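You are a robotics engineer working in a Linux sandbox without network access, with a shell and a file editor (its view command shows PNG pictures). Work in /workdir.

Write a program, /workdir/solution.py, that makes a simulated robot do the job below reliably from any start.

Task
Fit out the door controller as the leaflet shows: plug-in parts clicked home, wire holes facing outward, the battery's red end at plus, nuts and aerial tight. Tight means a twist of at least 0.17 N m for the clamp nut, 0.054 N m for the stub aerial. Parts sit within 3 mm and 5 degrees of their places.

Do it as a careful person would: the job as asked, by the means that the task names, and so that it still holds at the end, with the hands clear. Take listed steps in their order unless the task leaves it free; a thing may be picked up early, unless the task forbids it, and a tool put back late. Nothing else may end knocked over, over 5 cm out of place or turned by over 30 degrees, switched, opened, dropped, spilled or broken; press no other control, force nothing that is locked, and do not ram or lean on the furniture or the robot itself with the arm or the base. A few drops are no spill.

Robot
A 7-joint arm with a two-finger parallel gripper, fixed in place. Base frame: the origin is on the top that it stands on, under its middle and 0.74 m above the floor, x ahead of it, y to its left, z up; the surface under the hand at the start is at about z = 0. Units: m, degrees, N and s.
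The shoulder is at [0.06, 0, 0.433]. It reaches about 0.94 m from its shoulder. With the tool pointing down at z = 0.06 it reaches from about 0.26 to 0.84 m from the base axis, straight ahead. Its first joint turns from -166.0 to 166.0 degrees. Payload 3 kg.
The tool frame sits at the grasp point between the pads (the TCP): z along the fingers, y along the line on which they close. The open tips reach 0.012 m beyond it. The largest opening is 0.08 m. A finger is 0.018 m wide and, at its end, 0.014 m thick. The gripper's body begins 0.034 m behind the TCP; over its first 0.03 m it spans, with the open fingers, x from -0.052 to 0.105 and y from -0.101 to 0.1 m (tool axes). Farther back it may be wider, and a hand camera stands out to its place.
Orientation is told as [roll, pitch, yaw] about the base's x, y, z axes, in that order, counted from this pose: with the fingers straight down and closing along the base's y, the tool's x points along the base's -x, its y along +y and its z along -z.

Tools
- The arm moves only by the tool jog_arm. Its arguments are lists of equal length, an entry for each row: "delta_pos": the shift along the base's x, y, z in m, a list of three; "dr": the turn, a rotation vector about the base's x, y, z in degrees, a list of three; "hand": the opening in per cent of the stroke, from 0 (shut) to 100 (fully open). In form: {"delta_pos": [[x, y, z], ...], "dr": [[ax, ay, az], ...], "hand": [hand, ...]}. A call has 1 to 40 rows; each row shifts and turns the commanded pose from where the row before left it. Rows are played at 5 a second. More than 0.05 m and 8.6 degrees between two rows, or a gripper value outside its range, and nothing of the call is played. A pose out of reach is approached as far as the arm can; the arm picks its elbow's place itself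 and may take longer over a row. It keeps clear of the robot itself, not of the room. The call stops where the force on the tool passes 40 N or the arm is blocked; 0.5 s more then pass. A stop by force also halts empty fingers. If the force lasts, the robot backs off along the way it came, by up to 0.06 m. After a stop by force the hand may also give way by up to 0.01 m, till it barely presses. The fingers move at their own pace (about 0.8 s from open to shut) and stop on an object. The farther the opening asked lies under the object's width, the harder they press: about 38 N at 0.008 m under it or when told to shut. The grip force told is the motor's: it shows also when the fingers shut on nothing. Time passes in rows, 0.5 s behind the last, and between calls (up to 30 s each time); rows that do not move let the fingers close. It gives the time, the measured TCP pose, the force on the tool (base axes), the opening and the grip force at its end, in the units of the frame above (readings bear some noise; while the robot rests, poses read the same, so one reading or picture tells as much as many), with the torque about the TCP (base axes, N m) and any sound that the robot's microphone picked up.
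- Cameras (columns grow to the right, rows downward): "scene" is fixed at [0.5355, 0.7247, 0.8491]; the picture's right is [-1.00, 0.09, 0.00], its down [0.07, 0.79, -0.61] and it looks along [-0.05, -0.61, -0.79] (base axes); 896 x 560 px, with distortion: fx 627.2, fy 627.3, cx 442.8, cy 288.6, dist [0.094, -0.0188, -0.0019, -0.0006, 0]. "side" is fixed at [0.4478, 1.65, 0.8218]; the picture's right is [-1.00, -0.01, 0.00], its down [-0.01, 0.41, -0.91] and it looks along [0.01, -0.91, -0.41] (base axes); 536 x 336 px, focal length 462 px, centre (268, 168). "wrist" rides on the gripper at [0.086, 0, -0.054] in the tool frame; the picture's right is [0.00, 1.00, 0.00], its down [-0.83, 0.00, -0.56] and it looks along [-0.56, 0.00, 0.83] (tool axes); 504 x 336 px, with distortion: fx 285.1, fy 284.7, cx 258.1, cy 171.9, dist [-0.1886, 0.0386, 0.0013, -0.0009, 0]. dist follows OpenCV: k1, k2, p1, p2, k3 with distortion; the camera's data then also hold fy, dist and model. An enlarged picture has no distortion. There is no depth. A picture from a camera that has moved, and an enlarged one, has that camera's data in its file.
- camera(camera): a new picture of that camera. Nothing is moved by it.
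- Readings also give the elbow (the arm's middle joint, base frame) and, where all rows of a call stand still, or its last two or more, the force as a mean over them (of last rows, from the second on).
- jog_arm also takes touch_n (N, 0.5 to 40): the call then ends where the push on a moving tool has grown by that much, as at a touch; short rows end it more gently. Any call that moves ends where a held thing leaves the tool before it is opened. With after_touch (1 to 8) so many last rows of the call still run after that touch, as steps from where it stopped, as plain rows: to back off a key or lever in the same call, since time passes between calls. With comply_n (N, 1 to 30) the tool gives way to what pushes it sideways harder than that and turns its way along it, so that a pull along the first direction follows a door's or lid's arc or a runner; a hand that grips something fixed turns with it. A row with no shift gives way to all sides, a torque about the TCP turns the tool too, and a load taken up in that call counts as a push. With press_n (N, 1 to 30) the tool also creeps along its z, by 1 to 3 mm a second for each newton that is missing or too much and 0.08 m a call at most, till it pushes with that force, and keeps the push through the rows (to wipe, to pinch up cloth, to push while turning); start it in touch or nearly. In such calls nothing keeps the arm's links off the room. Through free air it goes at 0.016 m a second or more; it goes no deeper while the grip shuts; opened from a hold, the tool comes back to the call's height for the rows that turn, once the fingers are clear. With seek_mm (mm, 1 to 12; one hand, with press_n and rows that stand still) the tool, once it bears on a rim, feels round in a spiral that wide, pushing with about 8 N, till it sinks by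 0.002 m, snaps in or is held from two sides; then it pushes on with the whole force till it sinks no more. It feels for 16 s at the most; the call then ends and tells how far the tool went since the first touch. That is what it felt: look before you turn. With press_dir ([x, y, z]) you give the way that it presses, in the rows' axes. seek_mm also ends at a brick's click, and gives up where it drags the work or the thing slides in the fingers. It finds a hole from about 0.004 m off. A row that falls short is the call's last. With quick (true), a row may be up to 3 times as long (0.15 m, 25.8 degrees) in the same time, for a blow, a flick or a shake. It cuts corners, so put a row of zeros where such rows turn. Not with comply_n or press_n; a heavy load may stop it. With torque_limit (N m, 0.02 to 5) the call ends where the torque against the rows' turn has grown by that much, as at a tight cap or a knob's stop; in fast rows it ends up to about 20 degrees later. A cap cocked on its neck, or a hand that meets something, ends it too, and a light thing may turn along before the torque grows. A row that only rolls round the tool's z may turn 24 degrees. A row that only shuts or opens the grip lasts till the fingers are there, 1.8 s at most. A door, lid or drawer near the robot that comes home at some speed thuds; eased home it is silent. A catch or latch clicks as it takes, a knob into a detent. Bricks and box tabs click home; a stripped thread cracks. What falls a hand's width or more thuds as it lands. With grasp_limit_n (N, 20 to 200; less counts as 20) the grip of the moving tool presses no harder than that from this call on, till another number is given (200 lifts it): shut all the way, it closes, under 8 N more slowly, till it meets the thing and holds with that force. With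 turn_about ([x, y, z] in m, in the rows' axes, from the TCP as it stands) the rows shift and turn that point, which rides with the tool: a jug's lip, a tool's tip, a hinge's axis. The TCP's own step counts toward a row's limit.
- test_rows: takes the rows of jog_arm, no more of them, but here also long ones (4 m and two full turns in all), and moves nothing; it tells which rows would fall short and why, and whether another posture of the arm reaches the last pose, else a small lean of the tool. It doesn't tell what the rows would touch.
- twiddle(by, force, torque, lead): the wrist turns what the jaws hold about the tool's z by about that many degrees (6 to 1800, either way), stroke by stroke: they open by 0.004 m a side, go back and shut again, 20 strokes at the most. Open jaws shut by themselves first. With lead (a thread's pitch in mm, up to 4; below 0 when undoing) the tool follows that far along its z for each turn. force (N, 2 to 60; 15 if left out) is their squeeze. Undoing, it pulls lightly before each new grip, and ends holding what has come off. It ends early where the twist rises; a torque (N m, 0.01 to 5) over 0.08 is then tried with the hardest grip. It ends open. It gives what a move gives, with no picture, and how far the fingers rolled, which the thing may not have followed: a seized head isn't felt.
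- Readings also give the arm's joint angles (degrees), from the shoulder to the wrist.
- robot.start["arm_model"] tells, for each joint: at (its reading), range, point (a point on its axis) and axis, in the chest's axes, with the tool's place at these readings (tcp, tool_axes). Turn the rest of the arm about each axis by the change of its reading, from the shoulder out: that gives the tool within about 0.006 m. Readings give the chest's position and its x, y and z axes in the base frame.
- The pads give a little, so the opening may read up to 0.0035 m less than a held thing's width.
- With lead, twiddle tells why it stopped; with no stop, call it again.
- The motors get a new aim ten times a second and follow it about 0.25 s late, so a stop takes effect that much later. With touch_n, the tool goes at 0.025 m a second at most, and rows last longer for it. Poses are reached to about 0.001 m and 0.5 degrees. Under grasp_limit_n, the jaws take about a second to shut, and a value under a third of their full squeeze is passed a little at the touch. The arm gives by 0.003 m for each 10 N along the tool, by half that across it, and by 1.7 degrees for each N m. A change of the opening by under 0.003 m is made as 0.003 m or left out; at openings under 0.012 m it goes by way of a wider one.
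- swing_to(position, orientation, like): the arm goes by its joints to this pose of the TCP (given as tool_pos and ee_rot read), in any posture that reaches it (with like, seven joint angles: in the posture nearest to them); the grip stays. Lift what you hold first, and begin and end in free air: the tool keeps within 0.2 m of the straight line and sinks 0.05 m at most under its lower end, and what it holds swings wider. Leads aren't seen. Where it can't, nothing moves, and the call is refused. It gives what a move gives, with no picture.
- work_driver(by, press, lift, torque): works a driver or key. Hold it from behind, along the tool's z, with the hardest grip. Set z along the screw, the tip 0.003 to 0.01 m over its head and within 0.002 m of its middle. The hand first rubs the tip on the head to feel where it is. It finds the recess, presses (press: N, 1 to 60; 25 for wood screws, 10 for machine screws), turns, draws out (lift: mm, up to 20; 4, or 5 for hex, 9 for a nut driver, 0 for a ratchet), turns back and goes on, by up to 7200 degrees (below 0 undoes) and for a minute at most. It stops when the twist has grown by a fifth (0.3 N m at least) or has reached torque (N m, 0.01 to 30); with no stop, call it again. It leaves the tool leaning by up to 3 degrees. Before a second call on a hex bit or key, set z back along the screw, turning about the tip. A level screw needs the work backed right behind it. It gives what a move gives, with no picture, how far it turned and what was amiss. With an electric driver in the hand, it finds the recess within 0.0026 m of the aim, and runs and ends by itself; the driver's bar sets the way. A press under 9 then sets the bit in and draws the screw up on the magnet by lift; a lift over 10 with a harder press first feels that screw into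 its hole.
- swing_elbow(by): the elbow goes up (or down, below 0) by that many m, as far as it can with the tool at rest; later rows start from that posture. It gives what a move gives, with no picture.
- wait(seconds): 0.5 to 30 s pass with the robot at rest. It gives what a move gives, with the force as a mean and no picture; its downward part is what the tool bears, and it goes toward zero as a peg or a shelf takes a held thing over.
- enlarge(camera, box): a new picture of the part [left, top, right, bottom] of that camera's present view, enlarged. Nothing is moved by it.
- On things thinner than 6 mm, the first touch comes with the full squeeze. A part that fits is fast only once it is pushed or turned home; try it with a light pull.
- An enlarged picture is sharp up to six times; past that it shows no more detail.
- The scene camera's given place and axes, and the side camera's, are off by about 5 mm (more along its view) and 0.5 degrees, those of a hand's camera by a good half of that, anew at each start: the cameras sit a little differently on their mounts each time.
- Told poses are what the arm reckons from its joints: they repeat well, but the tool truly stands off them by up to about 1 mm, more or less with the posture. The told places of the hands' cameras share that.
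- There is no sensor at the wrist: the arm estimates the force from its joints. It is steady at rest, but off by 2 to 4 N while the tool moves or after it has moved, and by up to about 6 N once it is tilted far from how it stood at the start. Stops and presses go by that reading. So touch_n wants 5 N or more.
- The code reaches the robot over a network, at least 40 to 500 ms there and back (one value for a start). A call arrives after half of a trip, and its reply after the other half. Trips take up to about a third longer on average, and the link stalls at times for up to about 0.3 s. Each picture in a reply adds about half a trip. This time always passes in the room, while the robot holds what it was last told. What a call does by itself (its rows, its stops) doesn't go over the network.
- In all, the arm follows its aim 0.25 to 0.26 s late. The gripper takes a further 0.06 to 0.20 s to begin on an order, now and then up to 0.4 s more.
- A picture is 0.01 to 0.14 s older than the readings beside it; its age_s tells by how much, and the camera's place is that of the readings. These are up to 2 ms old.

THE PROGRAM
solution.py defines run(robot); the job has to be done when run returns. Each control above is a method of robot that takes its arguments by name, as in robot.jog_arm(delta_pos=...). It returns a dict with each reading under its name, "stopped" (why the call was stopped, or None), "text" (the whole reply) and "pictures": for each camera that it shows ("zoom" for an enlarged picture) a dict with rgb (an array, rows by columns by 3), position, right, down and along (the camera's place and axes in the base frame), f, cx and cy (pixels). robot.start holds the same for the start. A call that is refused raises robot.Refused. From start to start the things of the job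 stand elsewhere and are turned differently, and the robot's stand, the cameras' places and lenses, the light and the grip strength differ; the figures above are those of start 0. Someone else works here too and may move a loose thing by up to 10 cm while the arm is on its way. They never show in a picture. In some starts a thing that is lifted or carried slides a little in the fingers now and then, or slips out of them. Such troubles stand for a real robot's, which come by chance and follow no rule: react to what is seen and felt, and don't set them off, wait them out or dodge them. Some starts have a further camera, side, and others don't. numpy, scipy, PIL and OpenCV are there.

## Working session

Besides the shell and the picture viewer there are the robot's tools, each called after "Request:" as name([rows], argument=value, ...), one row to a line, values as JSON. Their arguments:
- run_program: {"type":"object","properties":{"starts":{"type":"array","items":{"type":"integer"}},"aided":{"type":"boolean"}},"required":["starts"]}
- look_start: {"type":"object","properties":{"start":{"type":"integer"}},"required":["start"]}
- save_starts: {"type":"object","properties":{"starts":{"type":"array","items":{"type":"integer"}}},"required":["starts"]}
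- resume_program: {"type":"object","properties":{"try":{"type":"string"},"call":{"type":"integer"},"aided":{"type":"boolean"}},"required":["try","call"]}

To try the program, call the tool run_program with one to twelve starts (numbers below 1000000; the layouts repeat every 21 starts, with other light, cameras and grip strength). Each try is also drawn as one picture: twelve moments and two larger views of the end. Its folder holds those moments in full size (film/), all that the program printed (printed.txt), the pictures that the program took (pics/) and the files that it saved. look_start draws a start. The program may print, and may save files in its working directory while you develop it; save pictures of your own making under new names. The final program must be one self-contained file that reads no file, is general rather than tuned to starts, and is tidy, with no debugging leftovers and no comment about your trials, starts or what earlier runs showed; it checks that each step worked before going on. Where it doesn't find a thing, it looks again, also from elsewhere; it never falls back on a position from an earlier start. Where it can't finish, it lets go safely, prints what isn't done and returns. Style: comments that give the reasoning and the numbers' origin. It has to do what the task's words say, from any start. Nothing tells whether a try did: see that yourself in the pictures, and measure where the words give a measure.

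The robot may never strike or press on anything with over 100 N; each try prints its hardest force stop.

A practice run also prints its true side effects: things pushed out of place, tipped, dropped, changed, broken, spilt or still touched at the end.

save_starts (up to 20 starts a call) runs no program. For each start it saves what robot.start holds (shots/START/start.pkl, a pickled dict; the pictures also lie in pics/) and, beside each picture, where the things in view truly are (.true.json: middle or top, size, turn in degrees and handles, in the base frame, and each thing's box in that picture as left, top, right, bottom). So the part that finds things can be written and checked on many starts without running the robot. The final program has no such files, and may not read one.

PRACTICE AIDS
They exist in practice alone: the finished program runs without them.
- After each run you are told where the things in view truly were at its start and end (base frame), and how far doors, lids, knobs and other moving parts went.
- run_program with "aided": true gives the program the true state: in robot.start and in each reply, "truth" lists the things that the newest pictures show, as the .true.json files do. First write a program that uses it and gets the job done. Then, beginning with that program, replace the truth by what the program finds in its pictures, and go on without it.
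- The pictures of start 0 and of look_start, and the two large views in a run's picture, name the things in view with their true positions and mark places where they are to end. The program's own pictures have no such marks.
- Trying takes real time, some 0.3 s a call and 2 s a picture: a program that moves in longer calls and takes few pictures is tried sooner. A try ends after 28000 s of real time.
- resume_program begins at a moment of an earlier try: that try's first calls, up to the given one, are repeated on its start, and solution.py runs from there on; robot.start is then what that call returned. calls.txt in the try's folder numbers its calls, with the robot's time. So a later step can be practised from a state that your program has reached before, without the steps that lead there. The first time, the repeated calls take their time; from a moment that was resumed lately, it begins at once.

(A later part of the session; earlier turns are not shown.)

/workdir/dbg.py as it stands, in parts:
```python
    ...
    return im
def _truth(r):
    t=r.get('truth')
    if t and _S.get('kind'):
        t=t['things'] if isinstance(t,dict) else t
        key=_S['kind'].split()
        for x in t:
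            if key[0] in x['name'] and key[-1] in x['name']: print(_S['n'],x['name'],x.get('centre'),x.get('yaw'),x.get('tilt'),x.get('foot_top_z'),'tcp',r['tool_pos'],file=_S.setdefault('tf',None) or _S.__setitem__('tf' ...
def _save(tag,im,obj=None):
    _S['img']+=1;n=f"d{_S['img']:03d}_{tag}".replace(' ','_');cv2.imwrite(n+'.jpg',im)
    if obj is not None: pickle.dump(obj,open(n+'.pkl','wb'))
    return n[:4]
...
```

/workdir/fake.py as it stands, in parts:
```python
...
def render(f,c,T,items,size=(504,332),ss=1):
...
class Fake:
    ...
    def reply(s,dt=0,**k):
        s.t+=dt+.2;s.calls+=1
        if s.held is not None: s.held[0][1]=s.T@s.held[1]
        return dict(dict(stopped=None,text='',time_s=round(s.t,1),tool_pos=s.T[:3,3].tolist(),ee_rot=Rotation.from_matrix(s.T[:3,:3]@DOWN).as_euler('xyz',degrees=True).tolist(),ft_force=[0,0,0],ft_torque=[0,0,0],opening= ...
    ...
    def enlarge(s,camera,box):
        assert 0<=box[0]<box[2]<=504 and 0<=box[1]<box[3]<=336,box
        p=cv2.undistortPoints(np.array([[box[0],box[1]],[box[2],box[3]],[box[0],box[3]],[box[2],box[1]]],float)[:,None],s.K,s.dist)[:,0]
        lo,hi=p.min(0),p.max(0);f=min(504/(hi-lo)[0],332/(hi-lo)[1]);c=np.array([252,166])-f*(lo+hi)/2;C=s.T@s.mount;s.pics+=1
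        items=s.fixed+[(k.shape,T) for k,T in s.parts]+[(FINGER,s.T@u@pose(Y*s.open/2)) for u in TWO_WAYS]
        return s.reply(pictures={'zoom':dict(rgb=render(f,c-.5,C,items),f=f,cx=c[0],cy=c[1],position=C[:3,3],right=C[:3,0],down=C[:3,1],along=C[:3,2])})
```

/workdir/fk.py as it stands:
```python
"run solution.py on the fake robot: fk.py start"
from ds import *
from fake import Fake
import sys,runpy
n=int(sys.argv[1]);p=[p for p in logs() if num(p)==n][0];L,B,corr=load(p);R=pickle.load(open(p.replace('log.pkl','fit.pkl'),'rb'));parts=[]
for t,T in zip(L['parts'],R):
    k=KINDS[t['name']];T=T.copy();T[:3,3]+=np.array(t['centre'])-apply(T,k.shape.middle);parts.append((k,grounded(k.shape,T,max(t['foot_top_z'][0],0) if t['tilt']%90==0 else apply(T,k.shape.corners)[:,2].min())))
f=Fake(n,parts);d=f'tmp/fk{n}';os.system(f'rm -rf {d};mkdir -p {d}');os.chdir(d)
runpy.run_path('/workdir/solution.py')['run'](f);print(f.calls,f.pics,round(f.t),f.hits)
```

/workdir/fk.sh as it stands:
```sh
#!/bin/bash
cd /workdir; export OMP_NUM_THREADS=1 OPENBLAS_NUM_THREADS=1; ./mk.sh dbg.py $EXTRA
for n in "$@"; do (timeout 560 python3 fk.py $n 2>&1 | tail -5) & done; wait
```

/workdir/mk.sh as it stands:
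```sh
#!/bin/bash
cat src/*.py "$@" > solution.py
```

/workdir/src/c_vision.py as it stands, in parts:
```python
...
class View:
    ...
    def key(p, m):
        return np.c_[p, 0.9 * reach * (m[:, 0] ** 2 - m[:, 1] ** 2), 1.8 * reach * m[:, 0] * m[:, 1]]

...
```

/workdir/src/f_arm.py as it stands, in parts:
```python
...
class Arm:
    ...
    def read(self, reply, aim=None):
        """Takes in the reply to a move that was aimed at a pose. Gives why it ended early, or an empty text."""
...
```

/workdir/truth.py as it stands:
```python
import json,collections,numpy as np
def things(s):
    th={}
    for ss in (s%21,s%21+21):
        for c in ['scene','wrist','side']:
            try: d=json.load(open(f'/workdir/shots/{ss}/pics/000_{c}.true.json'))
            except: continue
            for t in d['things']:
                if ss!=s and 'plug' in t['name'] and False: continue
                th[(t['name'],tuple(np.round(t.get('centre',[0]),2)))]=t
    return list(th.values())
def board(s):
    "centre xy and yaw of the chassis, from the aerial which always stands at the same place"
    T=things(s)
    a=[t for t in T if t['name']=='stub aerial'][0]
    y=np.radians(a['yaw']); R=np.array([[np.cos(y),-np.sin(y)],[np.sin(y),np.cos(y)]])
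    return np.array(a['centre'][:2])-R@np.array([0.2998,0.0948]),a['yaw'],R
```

Request:
run_program(starts=[1,2,5,8,15,16,17,18], aided=true)

```text
start 1: the program ran to its end; ended at 302 s after 203 calls; force stops 0; side effects: none; picture: runs/013_start1/film.png
truly, at the start (base frame, m): standby battery middle [0.573, -0.212, 0.036], turned -45.0 degrees; battery clamp middle [0.8, -0.225, 0.013], turned -59.0 degrees; orange terminal plug middle [0.269, 0.141, 0.02], turned -45.0 degrees; green terminal plug middle [0.144, 0.314, 0.008], turned -77.0 degrees; blue terminal plug middle [0.224, 0.224, 0.016], turned -46.0 degrees; grey terminal plug middle [0.189, 0.085, 0.016], turned -97.0 degrees; lock relay middle [0.36, 0.233, 0.019], turned 125.0 degrees; lock relay middle [0.407, 0.197, 0.019], turned 48.0 degrees; purple plug-in fuse middle [0.172, 0.243, 0.012], turned -102.0 degrees; red plug-in fuse middle [0.297, 0.178, 0.011], turned 93.0 degrees; speech card middle [0.381, 0.155, 0.024], turned -45.0 degrees; radio module middle [0.734, -0.263, 0.018], turned 110.0 degrees; clamp nut middle [0.673, -0.232, 0.016], turned -73.0 degrees; clamp nut middle [0.708, -0.332, 0.016], turned 83.0 degrees; stub aerial middle [0.728, -0.191, 0.041], turned -45.0 degrees; controller chassis middle [0.449, -0.046, 0.046], turned -45.0 degrees
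truly, at the end (base frame, m): standby battery middle [0.573, -0.212, 0.036], turned -45.0 degrees; battery clamp middle [0.8, -0.225, 0.013], turned -59.0 degrees; orange terminal plug middle [0.269, 0.141, 0.02], turned -45.0 degrees; green terminal plug middle [0.144, 0.314, 0.008], turned -77.0 degrees; blue terminal plug middle [0.224, 0.224, 0.016], turned -46.0 degrees; grey terminal plug middle [0.189, 0.085, 0.016], turned -97.0 degrees; lock relay middle [0.36, 0.233, 0.019], turned 125.0 degrees; lock relay middle [0.407, 0.197, 0.019], turned 48.0 degrees; purple plug-in fuse middle [0.172, 0.243, 0.012], turned -102.0 degrees; red plug-in fuse middle [0.297, 0.178, 0.011], turned 93.0 degrees; speech card middle [0.381, 0.155, 0.024], turned -45.0 degrees; radio module middle [0.734, -0.263, 0.018], turned 110.0 degrees; clamp nut middle [0.673, -0.232, 0.016], turned -73.0 degrees; clamp nut middle [0.708, -0.332, 0.016], turned 83.0 degrees; stub aerial middle [0.728, -0.191, 0.041], turned -45.0 degrees; controller chassis middle [0.449, -0.046, 0.046], turned -45.0 degrees
truly, parts that move: brown postal box back wall turns from 90 (shut) to 0 (open) degrees: -0 at the start, -0 to -0 on the way, -0 at the end
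Stopped: KeyError('tool_pos')
Not done: red fuse, purple fuse, grey plug, blue plug, green plug, orange plug, relay, relay, radio module, speech card, battery, battery clamp, clamp nut, clamp nut, stub aerial

start 2: the program ran to its end; ended at 193 s after 154 calls; force stops 0; side effects: none; picture: runs/013_start2/film.png
truly, at the start (base frame, m): standby battery middle [0.145, -0.255, 0.036], turned -180.0 degrees; battery clamp middle [-0.029, -0.437, 0.013], turned 120.0 degrees; orange terminal plug middle [0.61, -0.29, 0.02], turned 180.0 degrees; green terminal plug middle [0.758, -0.203, 0.014], turned 78.0 degrees; blue terminal plug middle [0.691, -0.317, 0.016], turned -108.0 degrees; grey terminal plug middle [0.627, -0.249, 0.017], turned -7.0 degrees; lock relay middle [0.736, -0.268, 0.019], turned -36.0 degrees; lock relay middle [0.648, -0.327, 0.019], turned -177.0 degrees; purple plug-in fuse middle [0.545, -0.419, 0.011], turned -114.0 degrees; red plug-in fuse middle [0.839, -0.29, 0.003], turned -11.0 degrees; speech card middle [0.54, -0.379, 0.024], turned -180.0 degrees; radio module middle [0.095, -0.449, 0.015], turned -95.0 degrees; clamp nut middle [0.014, -0.272, 0.016], turned 148.0 degrees; stub aerial middle [0.05, -0.38, 0.041], turned -180.0 degrees; controller chassis middle [0.35, -0.285, 0.046], turned -180.0 degrees; controller kit board middle [0.35, -0.305, 0.009], turned -180.0 degrees
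truly, at the end (base frame, m): standby battery middle [0.145, -0.255, 0.036], turned -180.0 degrees; battery clamp middle [-0.029, -0.437, 0.013], turned 120.0 degrees; orange terminal plug middle [0.61, -0.29, 0.02], turned 180.0 degrees; green terminal plug middle [0.758, -0.203, 0.014], turned 78.0 degrees; blue terminal plug middle [0.691, -0.317, 0.016], turned -108.0 degrees; grey terminal plug middle [0.627, -0.249, 0.017], turned -7.0 degrees; lock relay middle [0.736, -0.268, 0.019], turned -36.0 degrees; lock relay middle [0.648, -0.327, 0.019], turned -177.0 degrees; red plug-in fuse middle [0.839, -0.29, 0.003], turned -11.0 degrees; speech card middle [0.54, -0.379, 0.024], turned -180.0 degrees; radio module middle [0.095, -0.449, 0.015], turned -95.0 degrees; clamp nut middle [0.014, -0.272, 0.016], turned 148.0 degrees; stub aerial middle [0.05, -0.38, 0.041], turned -180.0 degrees; speaker module middle [0.845, -0.307, -0.172], turned -180.0 degrees; orange t-shirt middle [0.783, -0.567, 0.044], its own corners (two of the hem, then the upper outer ends) [[0.775, -0.473, 0.004], [0.802, -0.577, 0.002], [0.654, -0.486, 0.012], [0.842, -0.498, 0.001]], the middle of its top edge [0.751, -0.677, 0.004], 12% lying open; panel kit board middle [0.505, -0.232, -0.186], turned 180.0 degrees
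Stopped: KeyError('tool_pos')
Not done: red fuse, purple fuse, grey plug, blue plug, green plug, orange plug, relay, relay, radio module, speech card, battery, battery clamp, clamp nut, clamp nut, stub aerial

start 5: the program ran to its end; ended at 249 s after 172 calls; force stops 0; side effects: none; picture: runs/013_start5/film.png
truly, at the start (base frame, m): standby battery middle [0.255, 0.145, 0.036], turned -90.0 degrees; battery clamp middle [0.22, 0.035, 0.013], turned -90.0 degrees; orange terminal plug middle [0.314, 0.611, 0.016], turned -129.0 degrees; green terminal plug middle [0.256, 0.757, 0.013], turned 46.0 degrees; blue terminal plug middle [0.305, 0.655, 0.016], turned -103.0 degrees; grey terminal plug middle [0.191, 0.622, 0.016], turned 101.0 degrees; lock relay middle [0.182, 0.726, 0.019], turned 153.0 degrees; lock relay middle [0.345, 0.719, 0.019], turned 136.0 degrees; purple plug-in fuse middle [0.387, 0.667, 0.011], turned 89.0 degrees; red plug-in fuse middle [0.303, 0.736, 0.011], turned 101.0 degrees; speech card middle [0.379, 0.54, 0.024], turned -90.0 degrees; radio module middle [0.419, 0.126, 0.018], turned -58.0 degrees; clamp nut middle [0.274, 0.068, 0.016], turned 7.0 degrees; clamp nut middle [0.27, -0.012, 0.016], turned -165.0 degrees; stub aerial middle [0.38, 0.05, 0.041], turned -90.0 degrees; controller chassis middle [0.285, 0.35, 0.046], turned -90.0 degrees
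truly, at the end (base frame, m): standby battery middle [0.255, 0.145, 0.036], turned -90.0 degrees; battery clamp middle [0.22, 0.035, 0.013], turned -90.0 degrees; orange terminal plug middle [0.314, 0.611, 0.016], turned -129.0 degrees; green terminal plug middle [0.256, 0.757, 0.013], turned 46.0 degrees; blue terminal plug middle [0.305, 0.655, 0.016], turned -103.0 degrees; grey terminal plug middle [0.191, 0.622, 0.016], turned 101.0 degrees; lock relay middle [0.182, 0.726, 0.019], turned 153.0 degrees; lock relay middle [0.345, 0.719, 0.019], turned 136.0 degrees; purple plug-in fuse middle [0.387, 0.667, 0.011], turned 89.0 degrees; red plug-in fuse middle [0.303, 0.736, 0.011], turned 101.0 degrees; speech card middle [0.379, 0.54, 0.024], turned -90.0 degrees; radio module middle [0.419, 0.126, 0.018], turned -58.0 degrees; clamp nut middle [0.274, 0.068, 0.016], turned 7.0 degrees; clamp nut middle [0.27, -0.012, 0.016], turned -165.0 degrees; stub aerial middle [0.38, 0.05, 0.041], turned -90.0 degrees; orange t-shirt middle [0.567, 0.783, 0.044], its own corners (two of the hem, then the upper outer ends) [[0.473, 0.775, 0.004], [0.577, 0.802, 0.002], [0.486, 0.654, 0.012], [0.498, 0.842, 0.001]], the middle of its top edge [0.677, 0.751, 0.004], 12% lying open
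Stopped: KeyError('tool_pos')
Not done: red fuse, purple fuse, grey plug, blue plug, green plug, orange plug, relay, relay, radio module, speech card, battery, battery clamp, clamp nut, clamp nut, stub aerial

start 8: the program ran to its end; ended at 229 s after 166 calls; force stops 0; side effects: none; picture: runs/013_start8/film.png
truly, at the start (base frame, m): standby battery middle [0.195, -0.205, 0.036], turned 180.0 degrees; battery clamp middle [0.001, -0.305, 0.013], turned -47.0 degrees; orange terminal plug middle [0.7, -0.245, 0.016], turned 176.0 degrees; green terminal plug middle [0.78, -0.175, 0.016], turned 106.0 degrees; blue terminal plug middle [0.809, -0.274, 0.014], turned 70.0 degrees; grey terminal plug middle [0.66, -0.18, 0.02], turned 180.0 degrees; lock relay middle [0.704, -0.168, 0.019], turned 96.0 degrees; lock relay middle [0.556, -0.365, 0.019], turned 73.0 degrees; purple plug-in fuse middle [0.679, -0.333, 0.019], turned 76.0 degrees; red plug-in fuse middle [0.77, -0.134, 0.011], turned -62.0 degrees; speech card middle [0.59, -0.329, 0.024], turned 180.0 degrees; radio module middle [0.254, -0.025, 0.01], turned 137.0 degrees; clamp nut middle [0.11, -0.24, 0.016], turned 180.0 degrees; clamp nut middle [-0.012, -0.191, 0.011], turned -71.0 degrees; stub aerial middle [0.1, -0.33, 0.041], turned 180.0 degrees; controller chassis middle [0.4, -0.235, 0.046], turned 180.0 degrees
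truly, at the end (base frame, m): standby battery middle [0.195, -0.205, 0.036], turned 180.0 degrees; battery clamp middle [0.001, -0.305, 0.013], turned -47.0 degrees; orange terminal plug middle [0.7, -0.245, 0.016], turned 176.0 degrees; green terminal plug middle [0.78, -0.175, 0.016], turned 106.0 degrees; blue terminal plug middle [0.809, -0.274, 0.014], turned 70.0 degrees; grey terminal plug middle [0.66, -0.18, 0.02], turned 180.0 degrees; lock relay middle [0.704, -0.168, 0.019], turned 96.0 degrees; lock relay middle [0.556, -0.365, 0.019], turned 73.0 degrees; purple plug-in fuse middle [0.679, -0.333, 0.019], turned 76.0 degrees; red plug-in fuse middle [0.77, -0.134, 0.011], turned -62.0 degrees; speech card middle [0.59, -0.329, 0.024], turned 180.0 degrees; radio module middle [0.254, -0.025, 0.01], turned 137.0 degrees; clamp nut middle [0.11, -0.24, 0.016], turned 180.0 degrees; clamp nut middle [-0.012, -0.191, 0.011], turned -71.0 degrees; stub aerial middle [0.1, -0.33, 0.041], turned 180.0 degrees; camera module middle [0.8, -0.257, -0.169], turned 180.0 degrees
Stopped: KeyError('tool_pos')
Not done: red fuse, purple fuse, grey plug, blue plug, green plug, orange plug, relay, relay, radio module, speech card, battery, battery clamp, clamp nut, clamp nut, stub aerial

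start 15: the program ran to its end; ended at 276 s after 169 calls; force stops 0; side effects: none; picture: runs/013_start15/film.png
truly, at the start (base frame, m): standby battery middle [0.195, -0.255, 0.036], turned 180.0 degrees; battery clamp middle [0.089, -0.474, 0.01], turned -102.0 degrees; orange terminal plug middle [0.656, -0.331, 0.016], turned -61.0 degrees; green terminal plug middle [0.827, -0.287, 0.008], turned 180.0 degrees; blue terminal plug middle [0.73, -0.307, 0.018], turned -9.0 degrees; grey terminal plug middle [0.714, -0.188, 0.016], turned -140.0 degrees; lock relay middle [0.82, -0.17, 0.014], turned -26.0 degrees; lock relay middle [0.625, -0.571, 0.011], turned 87.0 degrees; purple plug-in fuse middle [0.776, -0.235, 0.011], turned -106.0 degrees; red plug-in fuse middle [0.668, -0.117, 0.003], turned -32.0 degrees; speech card middle [0.59, -0.379, 0.024], turned 180.0 degrees; radio module middle [0.32, -0.423, 0.018], turned -178.0 degrees; clamp nut middle [0.101, -0.316, 0.016], turned -129.0 degrees; clamp nut middle [0.079, -0.261, 0.016], turned -7.0 degrees; stub aerial middle [0.1, -0.38, 0.041], turned 180.0 degrees; controller chassis middle [0.4, -0.285, 0.046], turned 180.0 degrees
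truly, at the end (base frame, m): standby battery middle [0.195, -0.255, 0.036], turned 180.0 degrees; battery clamp middle [0.089, -0.474, 0.01], turned -102.0 degrees; orange terminal plug middle [0.656, -0.331, 0.016], turned -61.0 degrees; green terminal plug middle [0.827, -0.287, 0.008], turned 180.0 degrees; blue terminal plug middle [0.73, -0.307, 0.018], turned -9.0 degrees; grey terminal plug middle [0.714, -0.188, 0.016], turned -140.0 degrees; lock relay middle [0.82, -0.17, 0.014], turned -26.0 degrees; lock relay middle [0.625, -0.571, 0.011], turned 87.0 degrees; purple plug-in fuse middle [0.776, -0.235, 0.011], turned -106.0 degrees; red plug-in fuse middle [0.668, -0.117, 0.003], turned -32.0 degrees; speech card middle [0.59, -0.379, 0.024], turned 180.0 degrees; radio module middle [0.32, -0.423, 0.018], turned -178.0 degrees; clamp nut middle [0.101, -0.316, 0.016], turned -129.0 degrees; clamp nut middle [0.079, -0.261, 0.016], turned -7.0 degrees; stub aerial middle [0.1, -0.38, 0.041], turned 180.0 degrees; controller chassis middle [0.4, -0.285, 0.046], turned 180.0 degrees
Stopped: KeyError('tool_pos')
Not done: red fuse, purple fuse, grey plug, blue plug, green plug, orange plug, relay, relay, radio module, speech card, battery, battery clamp, clamp nut, clamp nut, stub aerial

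start 16: the program ran to its end; ended at 254 s after 167 calls; force stops 0; side effects: none; picture: runs/013_start16/film.png
truly, at the start (base frame, m): standby battery middle [0.255, -0.155, 0.036], turned -90.0 degrees; battery clamp middle [0.39, -0.336, 0.013], turned 133.0 degrees; orange terminal plug middle [0.311, 0.302, 0.016], turned 71.0 degrees; green terminal plug middle [0.262, 0.39, 0.016], turned -149.0 degrees; blue terminal plug middle [0.315, 0.429, 0.016], turned 142.0 degrees; grey terminal plug middle [0.111, 0.294, 0.008], turned -1.0 degrees; lock relay middle [0.401, 0.439, 0.019], turned 9.0 degrees; lock relay middle [0.152, 0.457, 0.011], turned 4.0 degrees; purple plug-in fuse middle [0.431, 0.28, 0.011], turned -70.0 degrees; red plug-in fuse middle [0.26, 0.495, 0.003], turned 36.0 degrees; speech card middle [0.379, 0.24, 0.024], turned -90.0 degrees; radio module middle [0.415, -0.086, 0.018], turned -48.0 degrees; clamp nut middle [0.23, -0.28, 0.016], turned -121.0 degrees; clamp nut middle [0.279, -0.317, 0.016], turned 70.0 degrees; stub aerial middle [0.38, -0.25, 0.041], turned -90.0 degrees
truly, at the end (base frame, m): standby battery middle [0.255, -0.155, 0.036], turned -90.0 degrees; battery clamp middle [0.39, -0.336, 0.013], turned 133.0 degrees; orange terminal plug middle [0.311, 0.302, 0.016], turned 71.0 degrees; green terminal plug middle [0.262, 0.39, 0.016], turned -149.0 degrees; blue terminal plug middle [0.315, 0.429, 0.016], turned 142.0 degrees; grey terminal plug middle [0.111, 0.294, 0.008], turned -1.0 degrees; lock relay middle [0.401, 0.439, 0.019], turned 9.0 degrees; lock relay middle [0.152, 0.457, 0.011], turned 4.0 degrees; purple plug-in fuse middle [0.431, 0.28, 0.011], turned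 -70.0 degrees; red plug-in fuse middle [0.26, 0.495, 0.003], turned 36.0 degrees; speech card middle [0.379, 0.24, 0.024], turned -90.0 degrees; radio module middle [0.415, -0.086, 0.018], turned -48.0 degrees; clamp nut middle [0.23, -0.28, 0.016], turned -121.0 degrees; clamp nut middle [0.279, -0.317, 0.016], turned 70.0 degrees; stub aerial middle [0.38, -0.25, 0.041], turned -90.0 degrees; orange t-shirt middle [0.567, 0.483, 0.044], its own corners (two of the hem, then the upper outer ends) [[0.473, 0.475, 0.004], [0.577, 0.502, 0.002], [0.486, 0.354, 0.012], [0.498, 0.542, 0.001]], the middle of its top edge [0.677, 0.451, 0.004], 12% lying open
Stopped: KeyError('tool_pos')
Not done: red fuse, purple fuse, grey plug, blue plug, green plug, orange plug, relay, relay, radio module, speech card, battery, battery clamp, clamp nut, clamp nut, stub aerial

start 17: the program ran to its end; ended at 241 s after 174 calls; force stops 0; side effects: none; picture: runs/013_start17/film.png
truly, at the start (base frame, m): standby battery middle [0.195, -0.255, 0.036], turned -180.0 degrees; battery clamp middle [-0.027, -0.349, 0.01], turned -33.0 degrees; orange terminal plug middle [0.684, -0.306, 0.016], turned -80.0 degrees; green terminal plug middle [0.721, -0.25, 0.017], turned -94.0 degrees; blue terminal plug middle [0.773, -0.319, 0.016], turned -180.0 degrees; grey terminal plug middle [0.654, -0.186, 0.016], turned -114.0 degrees; lock relay middle [0.497, -0.426, 0.019], turned 157.0 degrees; lock relay middle [0.649, -0.346, 0.019], turned -105.0 degrees; purple plug-in fuse middle [0.584, -0.425, 0.011], turned 34.0 degrees; red plug-in fuse middle [0.749, -0.348, 0.011], turned -44.0 degrees; speech card middle [0.59, -0.379, 0.024], turned -180.0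 degrees; radio module middle [0.025, -0.424, 0.018], turned -122.0 degrees; clamp nut middle [0.11, -0.29, 0.016], turned -180.0 degrees; clamp nut middle [0.081, -0.24, 0.016], turned -171.0 degrees; stub aerial middle [0.1, -0.38, 0.041], turned -180.0 degrees; controller chassis middle [0.4, -0.285, 0.046], turned -180.0 degrees
truly, at the end (base frame, m): standby battery middle [0.195, -0.255, 0.036], turned -180.0 degrees; battery clamp middle [-0.027, -0.349, 0.01], turned -33.0 degrees; orange terminal plug middle [0.684, -0.306, 0.016], turned -80.0 degrees; green terminal plug middle [0.721, -0.25, 0.017], turned -94.0 degrees; blue terminal plug middle [0.773, -0.319, 0.016], turned -180.0 degrees; grey terminal plug middle [0.654, -0.186, 0.016], turned -114.0 degrees; lock relay middle [0.497, -0.426, 0.019], turned 157.0 degrees; lock relay middle [0.649, -0.346, 0.019], turned -105.0 degrees; purple plug-in fuse middle [0.584, -0.425, 0.011], turned 34.0 degrees; red plug-in fuse middle [0.749, -0.348, 0.011], turned -44.0 degrees; speech card middle [0.59, -0.379, 0.024], turned -180.0 degrees; radio module middle [0.025, -0.424, 0.018], turned -122.0 degrees; clamp nut middle [0.081, -0.24, 0.016], turned -171.0 degrees; stub aerial middle [0.1, -0.38, 0.041], turned -180.0 degrees; orange t-shirt middle [0.833, -0.567, 0.044], its own corners (two of the hem, then the upper outer ends) [[0.825, -0.473, 0.004], [0.852, -0.577, 0.002], [0.704, -0.486, 0.012], [0.892, -0.498, 0.001]], the middle of its top edge [0.801, -0.677, 0.004], 12% lying open; controller chassis middle [0.4, -0.285, 0.046], turned -180.0 degrees
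Stopped: KeyError('tool_pos')
Not done: red fuse, purple fuse, grey plug, blue plug, green plug, orange plug, relay, relay, radio module, speech card, battery, battery clamp, clamp nut, clamp nut, stub aerial

start 18: the program ran to its end; ended at 304 s after 229 calls; force stops 0; side effects: none; picture: runs/013_start18/film.png
truly, at the start (base frame, m): standby battery middle [0.255, -0.455, 0.036], turned -90.0 degrees; battery clamp middle [0.22, -0.565, 0.013], turned -90.0 degrees; orange terminal plug middle [0.336, -0.003, 0.016], turned -127.0 degrees; green terminal plug middle [0.255, 0.154, 0.015], turned 131.0 degrees; blue terminal plug middle [0.395, 0.193, 0.008], turned 118.0 degrees; grey terminal plug middle [0.219, 0.048, 0.016], turned 31.0 degrees; lock relay middle [0.34, 0.148, 0.019], turned -49.0 degrees; lock relay middle [0.316, 0.231, 0.011], turned 18.0 degrees; purple plug-in fuse middle [0.31, 0.034, 0.011], turned 8.0 degrees; red plug-in fuse middle [0.417, -0.168, 0.011], turned 44.0 degrees; speech card middle [0.379, -0.06, 0.024], turned -90.0 degrees; radio module middle [0.438, -0.612, 0.018], turned -71.0 degrees; clamp nut middle [0.29, -0.54, 0.016], turned -90.0 degrees; clamp nut middle [0.32, -0.648, 0.016], turned -41.0 degrees; stub aerial middle [0.38, -0.55, 0.041], turned -90.0 degrees; controller chassis middle [0.285, -0.25, 0.046], turned -90.0 degrees
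truly, at the end (base frame, m): standby battery middle [0.255, -0.455, 0.036], turned -90.0 degrees; battery clamp middle [0.22, -0.565, 0.013], turned -90.0 degrees; orange terminal plug middle [0.336, -0.003, 0.016], turned -127.0 degrees; green terminal plug middle [0.255, 0.154, 0.015], turned 131.0 degrees; blue terminal plug middle [0.395, 0.193, 0.008], turned 118.0 degrees; grey terminal plug middle [0.219, 0.048, 0.016], turned 31.0 degrees; lock relay middle [0.34, 0.148, 0.019], turned -49.0 degrees; lock relay middle [0.316, 0.231, 0.011], turned 18.0 degrees; purple plug-in fuse middle [0.31, 0.034, 0.011], turned 8.0 degrees; red plug-in fuse middle [0.417, -0.168, 0.011], turned 44.0 degrees; speech card middle [0.379, -0.06, 0.024], turned -90.0 degrees; radio module middle [0.438, -0.612, 0.018], turned -71.0 degrees; clamp nut middle [0.29, -0.54, 0.016], turned -90.0 degrees; clamp nut middle [0.32, -0.648, 0.016], turned -41.0 degrees; stub aerial middle [0.38, -0.55, 0.041], turned -90.0 degrees; controller leaflet middle [0.568, -0.196, 0.133], turned -88.0 degrees
Stopped: KeyError('tool_pos')
Not done: red fuse, purple fuse, grey plug, blue plug, green plug, orange plug, relay, relay, radio module, speech card, battery, battery clamp, clamp nut, clamp nut, stub aerial
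```

```bash
cd /workdir && python3 - <<'EOF'
def sub(f,a,b):
    s=open(f).read();assert a in s,(f,a);open(f,'w').write(s.replace(a,b))
s=open('dbg.py').read()
old=s[s.index("def _truth(r):"):s.index("def _save(")]
new='''_tf=open('truth.txt','w')
def _truth(r):
    try:
        t=r.get('truth') or [];t=t['things'] if isinstance(t,dict) else t;key=_S.get('kind','? ?').split()
        for x in t:
            if key[0] in x['name'] and key[-1] in x['name']: print(_S['n'],x['name'],x.get('centre'),x.get('yaw'),x.get('tilt'),x.get('foot_top_z'),file=_tf,flush=True)
    except Exception as e: print(repr(e),file=_tf)
'''
open('dbg.py','w').write(s.replace(old,new))
sub('fake.py',"        return s.reply(pictures={'zoom':dict(rgb=render(f,c-.5,C,items),f=f,cx=c[0],cy=c[1],position=C[:3,3],right=C[:3,0],down=C[:3,1],along=C[:3,2])})",
"        s.reply();return dict(text='',stopped=None,truth=s.start['truth'],pictures={'zoom':dict(rgb=render(f,c-.5,C,items),f=f,cx=c[0],cy=c[1],position=C[:3,3],right=C[:3,0],down=C[:3,1],along=C[:3,2])})")
EOF
cat t18.py; for d in runs/013_start*; do echo $d $(grep -h "stock missing\|calibrate\|^.* bench" $d/out.txt | cut -c1-110); done
```

```text
from ds import *
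import sys
np.set_printoptions(precision=1,suppress=True,linewidth=200)
for d in sys.argv[1:]:
    n=num(d+'/');S=state(d+'/stock.pkz');b=mkbench(S);TT=[t for t in tthings(n) if t['name'] in KINDS];out=[]
    for p in b.parts:
        c=[t for t in TT if KINDS[t['name']] is p.kind]
        if p.T is None: out.append(f'{p.kind.name} MISSING '+str([(apply(inv(b.board),t['centre'])*1e3).round() for t in c]));continue
        if not c: out.append(p.kind.name+' no truth');continue
        t=min(c,key=lambda t:np.linalg.norm(t['centre']-p.middle));e=(p.middle-t['centre'])*1e3;tilt=np.degrees(np.arccos(p.T[2,2].clip(-1,1)))
        dy=(np.degrees(np.arctan2(p.T[1,0],p.T[0,0]))-t['yaw']+90)%180-90
        if np.linalg.norm(e)>2 or abs(tilt-t['tilt'])>3 or (abs(dy)>4 and p.kind.same is not ALL_ROUND and abs(p.T[2,0])<.9): out.append(f"{p.kind.name} e{e} tilt {tilt:.0f}/{t['tilt']} dyaw {dy:.0f}")
    print(n,out)
runs/013_start1 76 65 calibrate 7 [449.04 -46.19 -0.03] -45.04 [ 1.24 -1.89 1.2 -0.38 0.08 0.24] 7.0 76 65 bench 21 198 285 stock missing [] 61 MB 274
runs/013_start15 87 94 calibrate 7 [ 400.63 -284.59 -0.54] 179.93 [ 3.73 -0.64 -2.14 -0.17 0.06 0.11] 6.9 87 94 bench 22 165 264 stock missing [] 41 MB 300
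runs/013_start16 75 70 calibrate 7 [285.54 50.94 -0.42] -90.29 [ 0.95 -0.55 -2.1 0.16 0.14 -0.01] 7.2 75 70 bench 20 163 242 stock missing [] 47 MB 288
runs/013_start17 89 85 calibrate 7 [ 399.6 -284.31 -0.85] -179.69 [ 0.51 -1.97 5.24 0.04 -0.03 -0.03] 6.4 89 85 bench 22 169 227 stock missing [] 39 MB 298
runs/013_start18 98 84 calibrate 7 [ 284.88 -250.57 -0.59] -89.83 [-0.45 0.68 -4.2 0.24 0.05 -0.21] 6.2 98 84 bench 26 224 290 stock missing [] 53 MB 300
runs/013_start2 80 60 calibrate 7 [ 350.09 -284.29 -0.5 ] 179.95 [-0. -2.74 -4.96 -0.5 -0.05 0.01] 6.4 80 60 bench 21 149 174 stock missing [] 35 MB 306
runs/013_start5 88 83 calibrate 7 [285.41 350.79 -0.67] -90.06 [ 3.62 2.6 -5.63 -0.23 0.03 0.15] 6.2 88 83 bench 21 166 232 stock missing [] 40 MB 296
runs/013_start8 86 68 calibrate 7 [ 400.36 -235.54 -0.38] -179.92 [-1.18 2.69 -3.73 -0.37 -0.52 -0.17] 8.0 86 68 bench 25 162 214 stock missing [] 36 MB 293
```

```bash
cd /workdir && OMP_NUM_THREADS=1 python3 t18.py runs/013_start{1,2,5,8,15,16,17,18}; ./fk.sh 12; head -3 tmp/fk12/truth.txt; ./mk.sh dbg.py
```

```text
1 []
2 ['red fuse e[ 0.4  0.3 -2.1] tilt 91/90 dyaw 0', 'blue plug e[-0.1  1.  -1.8] tilt 90/90 dyaw 1', 'relay e[ 0.8  1.2 -1.5] tilt 90/90 dyaw 0', 'relay e[ 0.1  1.3 -1.7] tilt 90/90 dyaw 0']
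5 []
8 ['red fuse e[ 0.8 -0.4 -2.8] tilt 90/90 dyaw 1', 'blue plug e[ 0.6 -0.3 -2. ] tilt 119/119 dyaw 0', 'speech card e[ 0.  -2.7 -1.7] tilt 7/2 dyaw 0', 'clamp nut e[-0.3  0.4 -2.4] tilt 84/84 dyaw -16']
15 ['blue plug e[ 0.6  0.1 -2. ] tilt 97/97 dyaw 0']
16 []
17 ['red fuse e[1.  1.9 0. ] tilt 90/90 dyaw -0', 'purple fuse e[-0.1  0.7 -2.2] tilt 91/90 dyaw 0', 'blue plug e[ 0.6  2.  -2.2] tilt 90/90 dyaw 0', 'orange plug e[ 0.1  0.5 -2.1] tilt 90/90 dyaw -87', 'relay e[-0.5  0.2 -2. ] tilt 90/90 dyaw -0', 'relay e[ 0.1  0.5 -2.1] tilt 90/90 dyaw 1']
18 ['relay e[ 0.2  0.1 -2. ] tilt 90/90 dyaw 0', 'speech card e[ 1.1 -0.7 -3. ] tilt 3/2 dyaw 0']
All parts are fitted.
749 241 1107 []
163 red plug-in fuse [0.759, 0.209, 0.011] 156.0 90 [0.008, 0.014]
166 red plug-in fuse [0.759, 0.209, 0.011] 156.0 90 [0.008, 0.014]
168 red plug-in fuse [0.759, 0.209, 0.011] 156.0 90 [0.008, 0.014]
```

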